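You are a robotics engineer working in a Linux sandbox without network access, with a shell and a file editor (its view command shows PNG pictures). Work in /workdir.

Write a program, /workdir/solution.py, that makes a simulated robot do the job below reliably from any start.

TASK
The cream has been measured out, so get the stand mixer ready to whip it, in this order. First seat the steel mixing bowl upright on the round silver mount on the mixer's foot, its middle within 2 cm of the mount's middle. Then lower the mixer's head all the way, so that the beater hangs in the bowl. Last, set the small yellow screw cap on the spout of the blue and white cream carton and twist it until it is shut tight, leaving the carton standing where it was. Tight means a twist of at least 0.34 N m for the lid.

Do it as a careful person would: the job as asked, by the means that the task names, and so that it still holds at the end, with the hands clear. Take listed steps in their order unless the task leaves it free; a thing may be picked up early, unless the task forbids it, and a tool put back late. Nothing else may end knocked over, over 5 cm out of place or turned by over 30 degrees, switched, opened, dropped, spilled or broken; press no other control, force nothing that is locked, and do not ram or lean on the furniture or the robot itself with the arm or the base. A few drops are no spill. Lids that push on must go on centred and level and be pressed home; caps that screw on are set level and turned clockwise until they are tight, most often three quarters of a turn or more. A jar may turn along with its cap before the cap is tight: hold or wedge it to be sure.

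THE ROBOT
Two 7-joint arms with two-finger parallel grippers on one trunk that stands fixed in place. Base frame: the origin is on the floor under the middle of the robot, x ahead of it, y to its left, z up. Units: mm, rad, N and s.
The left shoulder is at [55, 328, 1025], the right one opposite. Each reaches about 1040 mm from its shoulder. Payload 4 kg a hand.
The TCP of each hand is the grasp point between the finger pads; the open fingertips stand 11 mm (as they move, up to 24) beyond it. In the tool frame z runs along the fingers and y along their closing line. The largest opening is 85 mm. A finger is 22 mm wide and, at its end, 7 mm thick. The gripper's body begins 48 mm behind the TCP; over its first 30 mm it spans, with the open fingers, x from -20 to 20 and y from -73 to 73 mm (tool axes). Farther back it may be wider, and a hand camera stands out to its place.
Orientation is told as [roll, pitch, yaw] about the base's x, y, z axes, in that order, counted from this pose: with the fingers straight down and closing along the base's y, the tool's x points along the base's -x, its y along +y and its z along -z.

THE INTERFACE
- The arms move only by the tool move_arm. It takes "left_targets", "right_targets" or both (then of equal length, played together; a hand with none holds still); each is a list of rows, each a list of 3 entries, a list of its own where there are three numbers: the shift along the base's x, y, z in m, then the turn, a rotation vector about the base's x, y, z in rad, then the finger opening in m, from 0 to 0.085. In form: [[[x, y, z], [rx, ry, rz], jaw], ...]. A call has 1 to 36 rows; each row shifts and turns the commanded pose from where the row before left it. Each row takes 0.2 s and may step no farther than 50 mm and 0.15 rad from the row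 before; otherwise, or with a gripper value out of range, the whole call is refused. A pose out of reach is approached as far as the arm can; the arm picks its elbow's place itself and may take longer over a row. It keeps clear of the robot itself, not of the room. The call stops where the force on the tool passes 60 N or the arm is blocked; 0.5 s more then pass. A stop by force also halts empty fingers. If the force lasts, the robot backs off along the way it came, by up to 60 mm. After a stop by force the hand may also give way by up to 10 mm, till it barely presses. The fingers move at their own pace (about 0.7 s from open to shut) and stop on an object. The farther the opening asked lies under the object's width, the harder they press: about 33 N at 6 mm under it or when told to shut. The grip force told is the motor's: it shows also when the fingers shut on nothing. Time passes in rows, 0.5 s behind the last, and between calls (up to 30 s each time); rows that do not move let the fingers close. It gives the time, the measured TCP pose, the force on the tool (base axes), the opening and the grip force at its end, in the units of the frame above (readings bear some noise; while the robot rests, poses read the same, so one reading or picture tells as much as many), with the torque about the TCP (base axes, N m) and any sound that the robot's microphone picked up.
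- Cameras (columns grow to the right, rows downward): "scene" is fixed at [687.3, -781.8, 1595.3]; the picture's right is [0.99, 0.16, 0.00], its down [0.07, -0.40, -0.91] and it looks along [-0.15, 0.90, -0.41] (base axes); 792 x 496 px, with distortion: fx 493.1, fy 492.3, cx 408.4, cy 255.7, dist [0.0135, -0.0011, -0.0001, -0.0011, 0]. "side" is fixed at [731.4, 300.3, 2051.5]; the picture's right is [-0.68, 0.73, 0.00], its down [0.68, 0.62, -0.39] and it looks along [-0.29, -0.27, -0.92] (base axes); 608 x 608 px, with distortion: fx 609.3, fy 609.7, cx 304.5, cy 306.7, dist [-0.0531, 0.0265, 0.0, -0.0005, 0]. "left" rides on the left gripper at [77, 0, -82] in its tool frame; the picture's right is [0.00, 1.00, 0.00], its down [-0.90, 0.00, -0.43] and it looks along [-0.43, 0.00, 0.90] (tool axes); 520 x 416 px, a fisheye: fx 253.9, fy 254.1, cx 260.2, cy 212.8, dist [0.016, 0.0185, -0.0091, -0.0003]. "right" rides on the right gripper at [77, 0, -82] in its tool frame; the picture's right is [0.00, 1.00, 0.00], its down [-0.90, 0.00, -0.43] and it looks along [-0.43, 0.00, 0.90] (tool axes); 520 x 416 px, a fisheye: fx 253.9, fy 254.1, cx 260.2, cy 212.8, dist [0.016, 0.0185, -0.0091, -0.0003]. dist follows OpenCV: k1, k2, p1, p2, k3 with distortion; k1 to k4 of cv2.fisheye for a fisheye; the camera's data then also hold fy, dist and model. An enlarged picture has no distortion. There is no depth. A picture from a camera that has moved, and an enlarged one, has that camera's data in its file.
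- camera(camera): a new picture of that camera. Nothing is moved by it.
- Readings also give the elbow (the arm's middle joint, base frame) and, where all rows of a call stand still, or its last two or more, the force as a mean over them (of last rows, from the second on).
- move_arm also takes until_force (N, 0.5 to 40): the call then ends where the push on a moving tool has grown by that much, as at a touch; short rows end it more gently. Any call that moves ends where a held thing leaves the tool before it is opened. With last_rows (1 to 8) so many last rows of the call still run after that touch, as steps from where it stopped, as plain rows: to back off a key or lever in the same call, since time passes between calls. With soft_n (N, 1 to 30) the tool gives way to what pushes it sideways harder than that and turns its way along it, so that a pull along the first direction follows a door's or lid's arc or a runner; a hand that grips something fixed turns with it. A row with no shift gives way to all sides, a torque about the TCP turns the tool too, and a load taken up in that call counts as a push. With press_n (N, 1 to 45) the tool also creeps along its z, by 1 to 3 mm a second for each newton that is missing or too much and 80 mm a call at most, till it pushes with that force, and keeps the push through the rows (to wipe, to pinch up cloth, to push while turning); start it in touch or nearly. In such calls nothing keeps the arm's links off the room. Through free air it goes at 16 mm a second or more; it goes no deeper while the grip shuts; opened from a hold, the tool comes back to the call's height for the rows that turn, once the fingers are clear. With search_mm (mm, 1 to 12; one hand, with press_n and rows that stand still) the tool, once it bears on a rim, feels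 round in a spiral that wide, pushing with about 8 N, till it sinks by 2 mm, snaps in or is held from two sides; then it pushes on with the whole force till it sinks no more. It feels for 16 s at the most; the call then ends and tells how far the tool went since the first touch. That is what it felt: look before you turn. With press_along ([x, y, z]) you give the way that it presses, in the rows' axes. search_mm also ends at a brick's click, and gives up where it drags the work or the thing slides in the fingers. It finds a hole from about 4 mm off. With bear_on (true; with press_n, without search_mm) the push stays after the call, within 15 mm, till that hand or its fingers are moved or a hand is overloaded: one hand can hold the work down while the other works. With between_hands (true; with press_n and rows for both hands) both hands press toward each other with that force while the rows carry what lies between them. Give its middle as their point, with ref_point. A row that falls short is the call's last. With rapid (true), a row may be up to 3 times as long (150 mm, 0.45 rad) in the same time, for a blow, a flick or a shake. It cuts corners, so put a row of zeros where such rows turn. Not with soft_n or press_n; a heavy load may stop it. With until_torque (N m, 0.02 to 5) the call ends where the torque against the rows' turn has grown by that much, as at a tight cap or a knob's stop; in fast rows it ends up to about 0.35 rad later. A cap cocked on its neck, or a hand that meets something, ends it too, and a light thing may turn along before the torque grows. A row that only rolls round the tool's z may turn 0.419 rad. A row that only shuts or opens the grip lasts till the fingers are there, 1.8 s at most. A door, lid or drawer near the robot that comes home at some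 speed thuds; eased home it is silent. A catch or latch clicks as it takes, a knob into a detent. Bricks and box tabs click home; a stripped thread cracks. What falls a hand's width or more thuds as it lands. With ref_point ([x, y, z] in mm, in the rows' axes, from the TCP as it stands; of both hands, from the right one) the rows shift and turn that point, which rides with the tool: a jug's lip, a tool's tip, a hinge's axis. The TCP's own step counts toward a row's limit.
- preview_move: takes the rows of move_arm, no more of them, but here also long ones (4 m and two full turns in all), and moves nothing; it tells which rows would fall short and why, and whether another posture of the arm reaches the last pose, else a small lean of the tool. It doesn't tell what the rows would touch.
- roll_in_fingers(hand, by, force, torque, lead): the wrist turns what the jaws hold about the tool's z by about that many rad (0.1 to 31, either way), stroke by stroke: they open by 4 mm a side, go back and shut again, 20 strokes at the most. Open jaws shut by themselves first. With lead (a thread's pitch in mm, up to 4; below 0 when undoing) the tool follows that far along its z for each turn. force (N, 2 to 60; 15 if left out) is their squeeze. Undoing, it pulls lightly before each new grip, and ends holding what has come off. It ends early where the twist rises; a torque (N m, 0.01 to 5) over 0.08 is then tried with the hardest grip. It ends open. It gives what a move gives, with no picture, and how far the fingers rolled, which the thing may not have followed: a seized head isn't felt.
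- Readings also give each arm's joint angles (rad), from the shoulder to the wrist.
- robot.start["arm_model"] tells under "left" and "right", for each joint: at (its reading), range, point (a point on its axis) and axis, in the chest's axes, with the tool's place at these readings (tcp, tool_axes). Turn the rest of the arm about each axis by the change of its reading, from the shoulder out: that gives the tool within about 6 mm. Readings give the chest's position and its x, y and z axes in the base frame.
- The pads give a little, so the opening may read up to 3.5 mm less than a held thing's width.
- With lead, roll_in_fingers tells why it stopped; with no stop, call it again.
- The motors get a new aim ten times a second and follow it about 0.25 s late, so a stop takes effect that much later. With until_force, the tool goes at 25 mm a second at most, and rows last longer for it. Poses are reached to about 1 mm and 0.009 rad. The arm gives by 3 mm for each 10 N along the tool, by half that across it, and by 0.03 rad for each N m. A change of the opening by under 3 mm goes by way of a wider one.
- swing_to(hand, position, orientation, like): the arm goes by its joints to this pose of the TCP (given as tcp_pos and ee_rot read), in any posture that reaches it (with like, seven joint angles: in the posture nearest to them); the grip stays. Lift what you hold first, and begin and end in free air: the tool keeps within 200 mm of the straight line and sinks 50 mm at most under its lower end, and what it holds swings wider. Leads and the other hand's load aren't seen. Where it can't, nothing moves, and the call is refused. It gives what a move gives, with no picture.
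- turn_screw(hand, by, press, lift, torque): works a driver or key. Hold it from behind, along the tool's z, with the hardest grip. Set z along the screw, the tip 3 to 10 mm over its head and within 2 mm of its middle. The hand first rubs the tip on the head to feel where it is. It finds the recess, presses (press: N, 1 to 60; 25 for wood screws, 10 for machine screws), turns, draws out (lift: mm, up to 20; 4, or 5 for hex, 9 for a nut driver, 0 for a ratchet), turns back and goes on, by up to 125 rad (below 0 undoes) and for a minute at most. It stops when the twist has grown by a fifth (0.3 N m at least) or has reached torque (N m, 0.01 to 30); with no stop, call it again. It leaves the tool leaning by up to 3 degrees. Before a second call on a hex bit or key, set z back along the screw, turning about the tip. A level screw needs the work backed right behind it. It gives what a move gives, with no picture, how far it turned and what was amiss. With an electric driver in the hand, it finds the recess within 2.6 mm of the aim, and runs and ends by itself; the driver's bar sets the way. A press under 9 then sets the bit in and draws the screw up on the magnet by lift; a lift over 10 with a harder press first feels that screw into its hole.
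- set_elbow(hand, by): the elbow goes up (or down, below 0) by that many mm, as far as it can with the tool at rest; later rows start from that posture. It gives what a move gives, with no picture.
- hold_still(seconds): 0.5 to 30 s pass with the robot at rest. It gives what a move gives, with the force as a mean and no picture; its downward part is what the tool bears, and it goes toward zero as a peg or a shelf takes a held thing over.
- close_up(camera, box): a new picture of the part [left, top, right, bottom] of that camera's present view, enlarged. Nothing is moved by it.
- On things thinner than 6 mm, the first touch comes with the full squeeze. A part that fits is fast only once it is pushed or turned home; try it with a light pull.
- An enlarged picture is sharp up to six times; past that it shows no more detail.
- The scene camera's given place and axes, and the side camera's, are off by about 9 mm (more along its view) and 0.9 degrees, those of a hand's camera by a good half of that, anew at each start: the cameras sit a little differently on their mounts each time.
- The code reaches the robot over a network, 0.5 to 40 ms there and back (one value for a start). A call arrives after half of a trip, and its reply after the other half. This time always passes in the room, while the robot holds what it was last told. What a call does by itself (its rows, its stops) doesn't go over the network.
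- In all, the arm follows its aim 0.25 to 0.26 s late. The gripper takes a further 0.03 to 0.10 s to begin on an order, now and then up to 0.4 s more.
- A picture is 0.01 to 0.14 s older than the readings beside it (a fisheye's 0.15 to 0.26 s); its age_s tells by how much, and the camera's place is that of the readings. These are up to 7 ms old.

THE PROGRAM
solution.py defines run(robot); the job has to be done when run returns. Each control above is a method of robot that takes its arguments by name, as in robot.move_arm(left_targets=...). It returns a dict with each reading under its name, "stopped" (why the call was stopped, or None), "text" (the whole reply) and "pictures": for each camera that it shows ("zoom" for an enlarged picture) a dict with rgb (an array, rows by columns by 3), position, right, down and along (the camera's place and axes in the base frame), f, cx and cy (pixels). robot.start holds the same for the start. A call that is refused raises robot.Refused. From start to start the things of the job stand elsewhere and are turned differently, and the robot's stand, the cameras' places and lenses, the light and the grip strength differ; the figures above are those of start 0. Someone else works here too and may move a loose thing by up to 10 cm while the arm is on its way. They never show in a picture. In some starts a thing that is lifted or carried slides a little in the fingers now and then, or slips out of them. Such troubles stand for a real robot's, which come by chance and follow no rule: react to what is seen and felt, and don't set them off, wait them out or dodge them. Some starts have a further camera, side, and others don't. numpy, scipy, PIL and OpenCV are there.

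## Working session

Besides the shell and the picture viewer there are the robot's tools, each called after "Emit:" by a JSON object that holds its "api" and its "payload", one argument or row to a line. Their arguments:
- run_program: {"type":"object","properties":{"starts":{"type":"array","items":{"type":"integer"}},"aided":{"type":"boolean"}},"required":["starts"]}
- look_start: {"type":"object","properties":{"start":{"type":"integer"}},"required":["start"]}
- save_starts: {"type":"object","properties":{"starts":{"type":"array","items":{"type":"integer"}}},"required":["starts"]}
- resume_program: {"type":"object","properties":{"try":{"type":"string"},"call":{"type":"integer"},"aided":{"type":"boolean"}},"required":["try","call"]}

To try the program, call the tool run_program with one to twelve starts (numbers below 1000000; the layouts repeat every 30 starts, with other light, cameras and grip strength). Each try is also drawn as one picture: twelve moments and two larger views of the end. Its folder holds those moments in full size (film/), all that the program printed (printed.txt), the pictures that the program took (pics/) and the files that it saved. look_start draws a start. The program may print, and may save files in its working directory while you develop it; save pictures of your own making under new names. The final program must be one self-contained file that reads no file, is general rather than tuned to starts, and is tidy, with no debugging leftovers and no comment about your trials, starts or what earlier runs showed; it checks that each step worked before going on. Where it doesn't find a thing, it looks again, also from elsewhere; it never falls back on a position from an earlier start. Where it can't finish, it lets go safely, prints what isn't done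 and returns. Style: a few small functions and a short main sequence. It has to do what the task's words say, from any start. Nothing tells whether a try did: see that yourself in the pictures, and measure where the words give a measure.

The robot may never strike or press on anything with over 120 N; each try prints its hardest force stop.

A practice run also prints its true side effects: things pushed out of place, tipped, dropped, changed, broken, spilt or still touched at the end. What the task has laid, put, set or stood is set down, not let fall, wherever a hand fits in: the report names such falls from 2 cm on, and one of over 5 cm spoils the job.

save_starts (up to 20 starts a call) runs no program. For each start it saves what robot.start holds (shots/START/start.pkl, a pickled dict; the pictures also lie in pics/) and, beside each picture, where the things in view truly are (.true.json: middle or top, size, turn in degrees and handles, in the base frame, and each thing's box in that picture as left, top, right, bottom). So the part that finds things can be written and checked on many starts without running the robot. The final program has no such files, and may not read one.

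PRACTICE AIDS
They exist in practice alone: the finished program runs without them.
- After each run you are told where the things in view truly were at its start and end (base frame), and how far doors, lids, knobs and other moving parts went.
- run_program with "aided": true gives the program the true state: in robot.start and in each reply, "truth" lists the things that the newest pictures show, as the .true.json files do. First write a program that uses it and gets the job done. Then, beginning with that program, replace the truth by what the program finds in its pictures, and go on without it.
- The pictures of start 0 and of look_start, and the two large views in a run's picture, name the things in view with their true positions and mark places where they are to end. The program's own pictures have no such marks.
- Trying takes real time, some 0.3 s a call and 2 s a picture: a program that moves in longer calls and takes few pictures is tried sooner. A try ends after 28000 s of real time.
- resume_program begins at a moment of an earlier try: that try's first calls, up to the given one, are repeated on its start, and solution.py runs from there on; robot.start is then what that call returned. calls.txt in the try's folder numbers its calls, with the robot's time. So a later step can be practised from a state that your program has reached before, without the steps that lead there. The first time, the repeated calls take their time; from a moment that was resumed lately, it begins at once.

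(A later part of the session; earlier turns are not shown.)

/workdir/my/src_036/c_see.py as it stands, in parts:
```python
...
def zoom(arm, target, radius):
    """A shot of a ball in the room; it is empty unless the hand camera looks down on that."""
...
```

Emit:
{"api": "run_program", "payload": {
  "starts": [362,363,364,365,366,370,371,376,378,381,386,389]
}}

```text
start 362: the program ran to its end; ended at 482 s after 298 calls; force stops 0; side effects: none; picture: runs/048_start362/film.png
truly, at the start (base frame, mm): mixer bowl middle [515.0, -323.0, 985.0], turned 90.0 degrees; stand mixer middle [688.0, -80.0, 1022.0], turned -90.0 degrees; stand mixer head middle [784.0, -80.0, 1272.0], turned to 50.0 degrees (shut 0.0, open 50.0); double cream carton middle [801.0, 118.0, 976.0], turned -134.0 degrees; microwave door middle [606.0, -594.0, 1061.0], turned to 0.0 degrees (shut 0.0, open 100.0); stand mixer beater middle [614.0, -80.0, 1234.0], turned to 0.0 degrees (shut 0.0, open 180.0)
truly, at the end (base frame, mm): mixer bowl middle [611.0, -70.0, 1026.0], turned 137.0 degrees; stand mixer middle [688.0, -80.0, 1022.0], turned -90.0 degrees; stand mixer head middle [699.0, -80.0, 1196.0], turned to -0.0 degrees (shut 0.0, open 50.0); double cream carton middle [801.0, 117.0, 976.0], turned -134.0 degrees; microwave door middle [606.0, -594.0, 1061.0], turned to 0.0 degrees (shut 0.0, open 100.0)
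truly, parts that move: stand mixer head turns from 0 (shut) to 50 (open) degrees: 50 at the start, -0 to 50 on the way, -0 at the end; microwave door turns from 0 (shut) to 100 (open) degrees: 0 at the start, 0 to 0 on the way, 0 at the end; stand mixer beater turns from 0 (shut) to 180 (open) degrees: 0 at the start, 0 to 0 on the way, 0 at the end; stand mixer speed dial turns from 0 (shut) to 120 (open) degrees: 0 at the start, 0 to 0 on the way, 0 at the end; microwave time dial turns from 0 (shut) to 330 (open) degrees: -0 at the start, -0 to -0 on the way, -0 at the end; microwave stop button slides from 0 (shut) to 2 (open) mm: -0 at the start, -0 to -0 on the way, -0 at the end; microwave turntable turns from 0 (shut) to 90 (open) degrees: 0 at the start, 0 to 0 on the way, 0 at the end; microwave start button slides from 0 (shut) to 2 (open) mm: -0 at the start, -0 to -0 on the way, -0 at the end
The bowl is seated, 2 mm from its place on the mount.
The head is down.
The cap is tight: 0.44 N m after 265 degrees.

start 363: the program ran to its end; ended at 490 s after 295 calls; force stops 0; side effects: none; picture: runs/048_start363/film.png
truly, at the start (base frame, mm): mixer bowl middle [503.0, -244.0, 985.0], turned 90.0 degrees; stand mixer middle [688.0, 20.0, 1022.0], turned -90.0 degrees; stand mixer head middle [784.0, 20.0, 1272.0], turned to 50.0 degrees (shut 0.0, open 50.0); double cream carton middle [461.0, 214.0, 976.0], turned -91.0 degrees; microwave door middle [606.0, -494.0, 1061.0], turned to 0.0 degrees (shut 0.0, open 100.0); stand mixer beater middle [614.0, 20.0, 1234.0], turned to 0.0 degrees (shut 0.0, open 180.0); lid middle [720.0, 240.0, 915.0], turned 90.0 degrees
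truly, at the end (base frame, mm): mixer bowl middle [609.0, 24.0, 1026.0], turned 158.0 degrees; stand mixer middle [688.0, 20.0, 1022.0], turned -90.0 degrees; stand mixer head middle [699.0, 20.0, 1196.0], turned to -0.0 degrees (shut 0.0, open 50.0); double cream carton middle [459.0, 214.0, 976.0], turned -85.0 degrees; microwave door middle [606.0, -494.0, 1061.0], turned to 0.0 degrees (shut 0.0, open 100.0)
truly, parts that move: stand mixer head turns from 0 (shut) to 50 (open) degrees: 50 at the start, -0 to 50 on the way, -0 at the end; microwave door turns from 0 (shut) to 100 (open) degrees: 0 at the start, 0 to 0 on the way, 0 at the end; stand mixer beater turns from 0 (shut) to 180 (open) degrees: 0 at the start, 0 to 0 on the way, 0 at the end; microwave time dial turns from 0 (shut) to 330 (open) degrees: -0 at the start, -0 to -0 on the way, -0 at the end; microwave stop button slides from 0 (shut) to 2 (open) mm: -0 at the start, -0 to -0 on the way, -0 at the end; microwave turntable turns from 0 (shut) to 90 (open) degrees: 0 at the start, 0 to 0 on the way, 0 at the end; microwave start button slides from 0 (shut) to 2 (open) mm: -0 at the start, -0 to -0 on the way, -0 at the end; stand mixer speed dial turns from 0 (shut) to 120 (open) degrees: 0 at the start, 0 to 0 on the way, 0 at the end
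The bowl is seated, 4 mm from its place on the mount.
The head is down.
The cap is tight: 0.50 N m after 265 degrees.

start 364: the program ran to its end; ended at 494 s after 302 calls; force stops 0; side effects: none; picture: runs/048_start364/film.png
truly, at the start (base frame, mm): mixer bowl middle [551.0, -306.0, 985.0], turned 90.0 degrees; stand mixer middle [680.0, -35.0, 1022.0], turned -90.0 degrees; stand mixer head middle [776.0, -35.0, 1272.0], turned to 49.9 degrees (shut 0.0, open 50.0); double cream carton middle [781.0, 233.0, 977.0], turned 5.0 degrees; microwave door middle [656.0, -594.0, 1061.0], turned to 0.0 degrees (shut 0.0, open 100.0); stand mixer beater middle [606.0, -35.0, 1234.0], turned to 0.0 degrees (shut 0.0, open 180.0)
truly, at the end (base frame, mm): mixer bowl middle [604.0, -22.0, 1026.0], turned 129.0 degrees; stand mixer middle [680.0, -35.0, 1022.0], turned -90.0 degrees; stand mixer head middle [691.0, -35.0, 1196.0], turned to -0.0 degrees (shut 0.0, open 50.0); double cream carton middle [781.0, 232.0, 977.0], turned 5.0 degrees
truly, parts that move: stand mixer head turns from 0 (shut) to 50 (open) degrees: 49.9 at the start, -0 to 49.9 on the way, -0 at the end; microwave door turns from 0 (shut) to 100 (open) degrees: 0 at the start, 0 to 0 on the way, 0 at the end; stand mixer beater turns from 0 (shut) to 180 (open) degrees: 0 at the start, 0 to 0 on the way, 0 at the end; microwave turntable turns from 0 (shut) to 90 (open) degrees: 0 at the start, 0 to 0 on the way, 0 at the end; microwave time dial turns from 0 (shut) to 330 (open) degrees: -0 at the start, -0 to -0 on the way, -0 at the end; microwave stop button slides from 0 (shut) to 2 (open) mm: -0 at the start, -0 to -0 on the way, -0 at the end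; tap spout turns from 0 (shut) to 60 (open) degrees: 0 at the start, 0 to 0 on the way, 0 at the end; tap lever turns from 0 (shut) to 40 (open) degrees: -0 at the start, -0 to -0 on the way, -0 at the end
The bowl is seated, 4 mm from its place on the mount.
The head is down.
The cap is tight: 0.48 N m after 265 degrees.

start 365: the program ran to its end; ended at 635 s after 372 calls; force stops 0; side effects: none; picture: runs/048_start365/film.png
truly, at the start (base frame, mm): mixer bowl middle [448.0, -242.0, 985.0], turned 90.0 degrees; stand mixer middle [653.0, 46.0, 1022.0], turned -80.0 degrees; stand mixer head middle [747.0, 63.0, 1272.0], turned to 49.9 degrees (shut 0.0, open 50.0); double cream carton middle [509.0, 266.0, 976.0], turned 133.0 degrees; microwave door middle [556.0, -494.0, 1061.0], turned to 0.0 degrees (shut 0.0, open 100.0); lid middle [670.0, 240.0, 915.0], turned 90.0 degrees; stand mixer beater middle [580.0, 33.0, 1234.0], turned to 0.0 degrees (shut 0.0, open 180.0); microwave turntable middle [737.0, -502.0, 958.0], turned to 0.0 degrees (shut 0.0, open 90.0); microwave time dial middle [531.0, -738.0, 1067.0], turned to -0.0 degrees (shut 0.0, open 330.0); microwave stop button middle [540.0, -716.0, 959.0], slid to -0.0 (shut 0.0, open 2.0)
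truly, at the end (base frame, mm): mixer bowl middle [581.0, 45.0, 1026.0], turned 127.0 degrees; stand mixer middle [653.0, 46.0, 1022.0], turned -80.0 degrees; stand mixer head middle [664.0, 48.0, 1196.0], turned to -0.0 degrees (shut 0.0, open 50.0); double cream carton middle [509.0, 267.0, 976.0], turned 132.0 degrees; microwave door middle [556.0, -494.0, 1061.0], turned to 0.0 degrees (shut 0.0, open 100.0); microwave time dial middle [531.0, -738.0, 1067.0], turned to -0.0 degrees (shut 0.0, open 330.0); lid middle [509.0, 267.0, 1041.0], turned -170.0 degrees
truly, parts that move: stand mixer head turns from 0 (shut) to 50 (open) degrees: 49.9 at the start, -0 to 49.9 on the way, -0 at the end; microwave door turns from 0 (shut) to 100 (open) degrees: 0 at the start, 0 to 0 on the way, 0 at the end; stand mixer beater turns from 0 (shut) to 180 (open) degrees: 0 at the start, 0 to 0 on the way, 0 at the end; microwave turntable turns from 0 (shut) to 90 (open) degrees: 0 at the start, 0 to 0 on the way, 0 at the end; microwave time dial turns from 0 (shut) to 330 (open) degrees: -0 at the start, -0 to -0 on the way, -0 at the end; microwave stop button slides from 0 (shut) to 2 (open) mm: -0 at the start, -0 to -0 on the way, -0 at the end; microwave start button slides from 0 (shut) to 2 (open) mm: -0 at the start, -0 to -0 on the way, -0 at the end; stand mixer speed dial turns from 0 (shut) to 120 (open) degrees: 0 at the start, 0 to 0 on the way, 0 at the end
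Trouble: the bowl does not hang from the hand
Trouble: the bowl does not hang from the hand
The bowl is seated, 6 mm from its place on the mount.
The head is down.
The cap is tight: 0.46 N m after 265 degrees.

start 366: the program ran to its end; ended at 457 s after 274 calls; force stops 0; side effects: none; picture: runs/048_start366/film.png
truly, at the start (base frame, mm): mixer bowl middle [565.0, -273.0, 985.0], turned 90.0 degrees; stand mixer middle [738.0, -30.0, 1022.0], turned -90.0 degrees; stand mixer head middle [834.0, -30.0, 1272.0], turned to 50.0 degrees (shut 0.0, open 50.0); double cream carton middle [657.0, 221.0, 976.0], turned 156.0 degrees; microwave door middle [656.0, -544.0, 1061.0], turned to 0.0 degrees (shut 0.0, open 100.0); stand mixer beater middle [664.0, -30.0, 1234.0], turned to 0.0 degrees (shut 0.0, open 180.0)
truly, at the end (base frame, mm): mixer bowl middle [660.0, -23.0, 1026.0], turned 131.0 degrees; stand mixer middle [738.0, -30.0, 1022.0], turned -90.0 degrees; stand mixer head middle [749.0, -30.0, 1196.0], turned to -0.0 degrees (shut 0.0, open 50.0); double cream carton middle [657.0, 222.0, 976.0], turned 156.0 degrees
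truly, parts that move: stand mixer head turns from 0 (shut) to 50 (open) degrees: 50 at the start, -0 to 50 on the way, -0 at the end; microwave door turns from 0 (shut) to 100 (open) degrees: 0 at the start, 0 to 0 on the way, 0 at the end; stand mixer beater turns from 0 (shut) to 180 (open) degrees: 0 at the start, 0 to 0 on the way, 0 at the end; microwave turntable turns from 0 (shut) to 90 (open) degrees: 0 at the start, 0 to 0 on the way, 0 at the end; microwave time dial turns from 0 (shut) to 330 (open) degrees: -0 at the start, -0 to -0 on the way, -0 at the end; microwave stop button slides from 0 (shut) to 2 (open) mm: -0 at the start, -0 to -0 on the way, -0 at the end; stand mixer speed dial turns from 0 (shut) to 120 (open) degrees: 0 at the start, 0 to 0 on the way, 0 at the end; microwave start button slides from 0 (shut) to 2 (open) mm: -0 at the start, -0 to -0 on the way, -0 at the end
The bowl is seated, 4 mm from its place on the mount.
The head is down.
The cap is tight: 0.46 N m after 265 degrees.

start 370: the program ran to its end; ended at 469 s after 283 calls; force stops 0; side effects: none; picture: runs/048_start370/film.png
truly, at the start (base frame, mm): mixer bowl middle [515.0, -273.0, 985.0], turned 90.0 degrees; stand mixer middle [688.0, -30.0, 1022.0], turned -90.0 degrees; stand mixer head middle [784.0, -30.0, 1272.0], turned to 50.0 degrees (shut 0.0, open 50.0); double cream carton middle [500.0, 246.0, 976.0], turned 89.0 degrees; microwave door middle [606.0, -544.0, 1061.0], turned to 0.0 degrees (shut 0.0, open 100.0); stand mixer beater middle [614.0, -30.0, 1234.0], turned to 0.0 degrees (shut 0.0, open 180.0); lid middle [720.0, 190.0, 915.0], turned 90.0 degrees
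truly, at the end (base frame, mm): mixer bowl middle [610.0, -22.0, 1026.0], turned 132.0 degrees; stand mixer middle [688.0, -30.0, 1022.0], turned -90.0 degrees; stand mixer head middle [699.0, -30.0, 1196.0], turned to -0.0 degrees (shut 0.0, open 50.0); double cream carton middle [499.0, 246.0, 976.0], turned 89.0 degrees; microwave door middle [606.0, -544.0, 1061.0], turned to 0.0 degrees (shut 0.0, open 100.0)
truly, parts that move: stand mixer head turns from 0 (shut) to 50 (open) degrees: 50 at the start, -0 to 50 on the way, -0 at the end; microwave door turns from 0 (shut) to 100 (open) degrees: 0 at the start, 0 to 0 on the way, 0 at the end; stand mixer beater turns from 0 (shut) to 180 (open) degrees: 0 at the start, 0 to 0 on the way, 0 at the end; stand mixer speed dial turns from 0 (shut) to 120 (open) degrees: 0 at the start, 0 to 0 on the way, 0 at the end; microwave turntable turns from 0 (shut) to 90 (open) degrees: 0 at the start, 0 to 0 on the way, 0 at the end; microwave time dial turns from 0 (shut) to 330 (open) degrees: -0 at the start, -0 to -0 on the way, -0 at the end; microwave stop button slides from 0 (shut) to 2 (open) mm: -0 at the start, -0 to -0 on the way, -0 at the end; microwave start button slides from 0 (shut) to 2 (open) mm: -0 at the start, -0 to -0 on the way, -0 at the end
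The bowl is seated, 2 mm from its place on the mount.
The head is down.
The cap is tight: 0.50 N m after 265 degrees.

start 371: the program ran to its end; ended at 516 s after 305 calls; force stops 0; side effects: none; picture: runs/048_start371/film.png
truly, at the start (base frame, mm): mixer bowl middle [465.0, -323.0, 985.0], turned 90.0 degrees; stand mixer middle [756.0, -30.0, 1022.0], turned -90.0 degrees; stand mixer head middle [852.0, -29.0, 1272.0], turned to 49.9 degrees (shut 0.0, open 50.0); double cream carton middle [611.0, 155.0, 976.0], turned 11.0 degrees; microwave door middle [556.0, -594.0, 1061.0], turned to 0.0 degrees (shut 0.0, open 100.0); lid middle [670.0, 140.0, 915.0], turned 90.0 degrees; stand mixer beater middle [682.0, -31.0, 1234.0], turned to 0.0 degrees (shut 0.0, open 180.0)
truly, at the end (base frame, mm): mixer bowl middle [671.0, -23.0, 1026.0], turned 177.0 degrees; stand mixer middle [756.0, -30.0, 1022.0], turned -89.0 degrees; stand mixer head middle [767.0, -30.0, 1196.0], turned to -0.0 degrees (shut 0.0, open 50.0); double cream carton middle [611.0, 155.0, 976.0], turned 13.0 degrees; microwave door middle [556.0, -594.0, 1061.0], turned to 0.0 degrees (shut 0.0, open 100.0)
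truly, parts that move: stand mixer head turns from 0 (shut) to 50 (open) degrees: 49.9 at the start, -0 to 49.9 on the way, -0 at the end; microwave door turns from 0 (shut) to 100 (open) degrees: 0 at the start, 0 to 0 on the way, 0 at the end; stand mixer beater turns from 0 (shut) to 180 (open) degrees: 0 at the start, 0 to 0 on the way, 0 at the end; microwave turntable turns from 0 (shut) to 90 (open) degrees: 0 at the start, 0 to 0 on the way, 0 at the end; microwave stop button slides from 0 (shut) to 2 (open) mm: -0 at the start, -0 to -0 on the way, -0 at the end; stand mixer speed dial turns from 0 (shut) to 120 (open) degrees: 0 at the start, 0 to 0 on the way, 0 at the end; tap spout turns from 0 (shut) to 60 (open) degrees: 0 at the start, 0 to 0 on the way, 0 at the end; tap lever turns from 0 (shut) to 40 (open) degrees: -0 at the start, -0 to -0 on the way, -0 at the end
The bowl is seated, 6 mm from its place on the mount.
The head is down.
The cap is tight: 0.50 N m after 265 degrees.

start 376: the program ran to its end; ended at 459 s after 267 calls; force stops 0; side effects: none; picture: runs/048_start376/film.png
truly, at the start (base frame, mm): mixer bowl middle [449.0, -290.0, 985.0], turned 90.0 degrees; stand mixer middle [738.0, -76.0, 1022.0], turned -17.0 degrees; stand mixer head middle [766.0, 16.0, 1272.0], turned to 49.9 degrees (shut 0.0, open 50.0); double cream carton middle [561.0, 223.0, 976.0], turned -111.0 degrees; microwave door middle [556.0, -544.0, 1061.0], turned to 0.0 degrees (shut 0.0, open 100.0); lid middle [670.0, 190.0, 915.0], turned 90.0 degrees; stand mixer beater middle [716.0, -147.0, 1234.0], turned to 0.0 degrees (shut 0.0, open 180.0)
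truly, at the end (base frame, mm): mixer bowl middle [724.0, -127.0, 1026.0], turned 41.0 degrees; stand mixer middle [738.0, -76.0, 1022.0], turned -17.0 degrees; stand mixer head middle [741.0, -66.0, 1196.0], turned to -0.0 degrees (shut 0.0, open 50.0); double cream carton middle [561.0, 223.0, 976.0], turned -108.0 degrees; microwave door middle [556.0, -544.0, 1061.0], turned to 0.0 degrees (shut 0.0, open 100.0)
truly, parts that move: stand mixer head turns from 0 (shut) to 50 (open) degrees: 49.9 at the start, -0 to 49.9 on the way, -0 at the end; microwave door turns from 0 (shut) to 100 (open) degrees: 0 at the start, 0 to 0 on the way, 0 at the end; stand mixer beater turns from 0 (shut) to 180 (open) degrees: 0 at the start, 0 to 0 on the way, 0 at the end; microwave turntable turns from 0 (shut) to 90 (open) degrees: 0 at the start, 0 to 0 on the way, 0 at the end; tap spout turns from 0 (shut) to 60 (open) degrees: 0 at the start, 0 to 0 on the way, 0 at the end; microwave time dial turns from 0 (shut) to 330 (open) degrees: -0 at the start, -0 to -0 on the way, -0 at the end; microwave stop button slides from 0 (shut) to 2 (open) mm: -0 at the start, -0 to -0 on the way, -0 at the end; microwave start button slides from 0 (shut) to 2 (open) mm: -0 at the start, -0 to -0 on the way, -0 at the end
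The bowl is seated, 7 mm from its place on the mount.
The head is down.
The cap is tight: 0.46 N m after 261 degrees.

start 378: the program ran to its end; ended at 595 s after 320 calls; force stops 0; side effects: none; picture: runs/048_start378/film.png
truly, at the start (base frame, mm): mixer bowl middle [451.0, -289.0, 985.0], turned 90.0 degrees; stand mixer middle [662.0, 3.0, 1022.0], turned -84.0 degrees; stand mixer head middle [757.0, 13.0, 1272.0], turned to 49.9 degrees (shut 0.0, open 50.0); double cream carton middle [415.0, 65.0, 976.0], turned 97.0 degrees; microwave door middle [556.0, -544.0, 1061.0], turned to 0.0 degrees (shut 0.0, open 100.0); lid middle [670.0, 190.0, 915.0], turned 90.0 degrees; stand mixer beater middle [588.0, -4.0, 1234.0], turned to 0.0 degrees (shut 0.0, open 180.0)
truly, at the end (base frame, mm): mixer bowl middle [578.0, -1.0, 1026.0], turned -158.0 degrees; stand mixer middle [662.0, 3.0, 1022.0], turned -84.0 degrees; stand mixer head middle [673.0, 4.0, 1196.0], turned to -0.0 degrees (shut 0.0, open 50.0); double cream carton middle [414.0, 65.0, 976.0], turned 102.0 degrees; microwave door middle [556.0, -544.0, 1061.0], turned to 0.0 degrees (shut 0.0, open 100.0)
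truly, parts that move: stand mixer head turns from 0 (shut) to 50 (open) degrees: 49.9 at the start, -0 to 49.9 on the way, -0 at the end; microwave door turns from 0 (shut) to 100 (open) degrees: 0 at the start, 0 to 0 on the way, 0 at the end; stand mixer beater turns from 0 (shut) to 180 (open) degrees: 0 at the start, 0 to 0 on the way, 0 at the end; microwave turntable turns from 0 (shut) to 90 (open) degrees: 0 at the start, 0 to 0 on the way, 0 at the end; stand mixer speed dial turns from 0 (shut) to 120 (open) degrees: 0 at the start, 0 to 0 on the way, 0 at the end; tap spout turns from 0 (shut) to 60 (open) degrees: 0 at the start, 0 to 0 on the way, 0 at the end; tap lever turns from 0 (shut) to 40 (open) degrees: -0 at the start, -0 to -0 on the way, -0 at the end
The bowl is seated, 8 mm from its place on the mount.
The head is down.
The cap is tight: 0.48 N m after 265 degrees.

start 381: the program ran to its end; ended at 742 s after 409 calls; force stops 0; side effects: none; picture: runs/048_start381/film.png
truly, at the start (base frame, mm): mixer bowl middle [515.0, -173.0, 985.0], turned 90.0 degrees; stand mixer middle [688.0, 70.0, 1022.0], turned -90.0 degrees; stand mixer head middle [784.0, 70.0, 1272.0], turned to 50.0 degrees (shut 0.0, open 50.0); double cream carton middle [469.0, 240.0, 976.0], turned 176.0 degrees; microwave door middle [606.0, -444.0, 1061.0], turned to 0.0 degrees (shut 0.0, open 100.0); stand mixer beater middle [614.0, 70.0, 1234.0], turned to 0.0 degrees (shut 0.0, open 180.0); lid middle [720.0, 290.0, 915.0], turned 90.0 degrees; microwave time dial middle [581.0, -688.0, 1067.0], turned to -0.0 degrees (shut 0.0, open 330.0); microwave stop button middle [590.0, -666.0, 959.0], slid to -0.0 (shut 0.0, open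 2.0)
truly, at the end (base frame, mm): mixer bowl middle [610.0, 74.0, 1026.0], turned 165.0 degrees; stand mixer middle [688.0, 70.0, 1022.0], turned -90.0 degrees; stand mixer head middle [699.0, 70.0, 1196.0], turned to -0.0 degrees (shut 0.0, open 50.0); double cream carton middle [469.0, 240.0, 976.0], turned 176.0 degrees; microwave door middle [606.0, -444.0, 1061.0], turned to 0.0 degrees (shut 0.0, open 100.0); microwave time dial middle [581.0, -688.0, 1067.0], turned to -0.0 degrees (shut 0.0, open 330.0)
truly, parts that move: stand mixer head turns from 0 (shut) to 50 (open) degrees: 50 at the start, -0 to 50 on the way, -0 at the end; microwave door turns from 0 (shut) to 100 (open) degrees: 0 at the start, 0 to 0 on the way, 0 at the end; stand mixer beater turns from 0 (shut) to 180 (open) degrees: 0 at the start, 0 to 0 on the way, 0 at the end; microwave time dial turns from 0 (shut) to 330 (open) degrees: -0 at the start, -0 to -0 on the way, -0 at the end; microwave stop button slides from 0 (shut) to 2 (open) mm: -0 at the start, -0 to -0 on the way, -0 at the end; microwave turntable turns from 0 (shut) to 90 (open) degrees: 0 at the start, 0 to 0 on the way, 0 at the end; stand mixer speed dial turns from 0 (shut) to 120 (open) degrees: 0 at the start, 0 to 0 on the way, 0 at the end; tap spout turns from 0 (shut) to 60 (open) degrees: 0 at the start, 0 to 0 on the way, 0 at the end
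The bowl is seated, 6 mm from its place on the mount.
The head is down.
Trouble: something has slipped out of the right hand
Trouble: something has slipped out of the left hand
Trouble: the fingers did not get down round the cap
Trouble: the fingers did not get down round the cap
Trouble: there is no room to get at the fallen cap
Not done: capping the carton

start 386: the program ran to its end; ended at 496 s after 290 calls; force stops 0; side effects: none; picture: runs/048_start386/film.png
truly, at the start (base frame, mm): mixer bowl middle [520.0, -178.0, 985.0], turned 90.0 degrees; stand mixer middle [799.0, -24.0, 1022.0], turned -4.0 degrees; stand mixer head middle [806.0, 72.0, 1272.0], turned to 49.9 degrees (shut 0.0, open 50.0); double cream carton middle [565.0, 172.0, 976.0], turned 2.0 degrees; microwave door middle [556.0, -544.0, 1061.0], turned to 0.0 degrees (shut 0.0, open 100.0); lid middle [670.0, 190.0, 915.0], turned 90.0 degrees
truly, at the end (base frame, mm): mixer bowl middle [799.0, -77.0, 1026.0], turned 48.0 degrees; stand mixer middle [799.0, -24.0, 1022.0], turned -4.0 degrees; stand mixer head middle [800.0, -13.0, 1196.0], turned to -0.0 degrees (shut 0.0, open 50.0); double cream carton middle [563.0, 171.0, 976.0], turned 18.0 degrees; microwave door middle [556.0, -544.0, 1061.0], turned to 0.0 degrees (shut 0.0, open 100.0)
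truly, parts that move: stand mixer head turns from 0 (shut) to 50 (open) degrees: 49.9 at the start, -0 to 49.9 on the way, -0 at the end; microwave door turns from 0 (shut) to 100 (open) degrees: 0 at the start, 0 to 0 on the way, 0 at the end; stand mixer beater turns from 0 (shut) to 180 (open) degrees: 0 at the start, 0 to 0 on the way, 0 at the end; microwave turntable turns from 0 (shut) to 90 (open) degrees: 0 at the start, 0 to 0 on the way, 0 at the end; tap spout turns from 0 (shut) to 60 (open) degrees: 0 at the start, 0 to 0 on the way, 0 at the end; tap lever turns from 0 (shut) to 40 (open) degrees: -0 at the start, -0 to -0 on the way, -0 at the end
The bowl is seated, 7 mm from its place on the mount.
The head is down.
The cap is tight: 0.49 N m after 251 degrees.

start 389: the program ran to its end; ended at 476 s after 282 calls; force stops 0; side effects: none; picture: runs/048_start389/film.png
truly, at the start (base frame, mm): mixer bowl middle [501.0, -243.0, 985.0], turned 90.0 degrees; stand mixer middle [768.0, -24.0, 1022.0], turned 1.0 degrees; stand mixer head middle [767.0, 72.0, 1272.0], turned to 49.9 degrees (shut 0.0, open 50.0); double cream carton middle [605.0, 295.0, 976.0], turned 37.0 degrees; microwave door middle [606.0, -494.0, 1061.0], turned to 0.0 degrees (shut 0.0, open 100.0); lid middle [720.0, 240.0, 915.0], turned 90.0 degrees
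truly, at the end (base frame, mm): mixer bowl middle [777.0, -91.0, 1026.0], turned 46.0 degrees; stand mixer middle [768.0, -24.0, 1022.0], turned 1.0 degrees; stand mixer head middle [768.0, -13.0, 1196.0], turned to -0.0 degrees (shut 0.0, open 50.0); double cream carton middle [604.0, 296.0, 976.0], turned 42.0 degrees; microwave door middle [606.0, -494.0, 1061.0], turned to 0.0 degrees (shut 0.0, open 100.0)
truly, parts that move: stand mixer head turns from 0 (shut) to 50 (open) degrees: 49.9 at the start, -0 to 49.9 on the way, -0 at the end; microwave door turns from 0 (shut) to 100 (open) degrees: 0 at the start, 0 to 0 on the way, 0 at the end; stand mixer beater turns from 0 (shut) to 180 (open) degrees: 0 at the start, 0 to 0 on the way, 0 at the end; microwave time dial turns from 0 (shut) to 330 (open) degrees: -0 at the start, -0 to -0 on the way, -0 at the end; microwave stop button slides from 0 (shut) to 2 (open) mm: -0 at the start, -0 to -0 on the way, -0 at the end; microwave turntable turns from 0 (shut) to 90 (open) degrees: 0 at the start, 0 to 0 on the way, 0 at the end; microwave start button slides from 0 (shut) to 2 (open) mm: -0 at the start, -0 to -0 on the way, -0 at the end; stand mixer speed dial turns from 0 (shut) to 120 (open) degrees: 0 at the start, 0 to 0 on the way, 0 at the end
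The bowl is seated, 6 mm from its place on the mount.
The head is down.
The cap is tight: 0.50 N m after 265 degrees.
```

```bash
cd /workdir && cat > dev/zooms.py <<'EOF'
import sys,cv2,numpy as np,glob
r,a,b=sys.argv[1],int(sys.argv[2]),int(sys.argv[3]); Q=[]
for p in sorted(glob.glob(f'/workdir/runs/{r}/pics/*zoom.png')):
    n=int(p.split('/')[-1][:3])
    if a<=n<=b:
        im=cv2.resize(cv2.imread(p),(230,230),interpolation=cv2.INTER_AREA); cv2.putText(im,str(n),(5,25),0,0.8,(0,0,255),2); Q.append(im)
while len(Q)%8: Q.append(0*Q[0])
cv2.imwrite('/workdir/my/zooms.png',np.vstack([np.hstack(Q[i:i+8]) for i in range(0,len(Q),8)])); print(len(Q))
EOF
python dev/zooms.py 048_start381 120 999
```

```text
64
```

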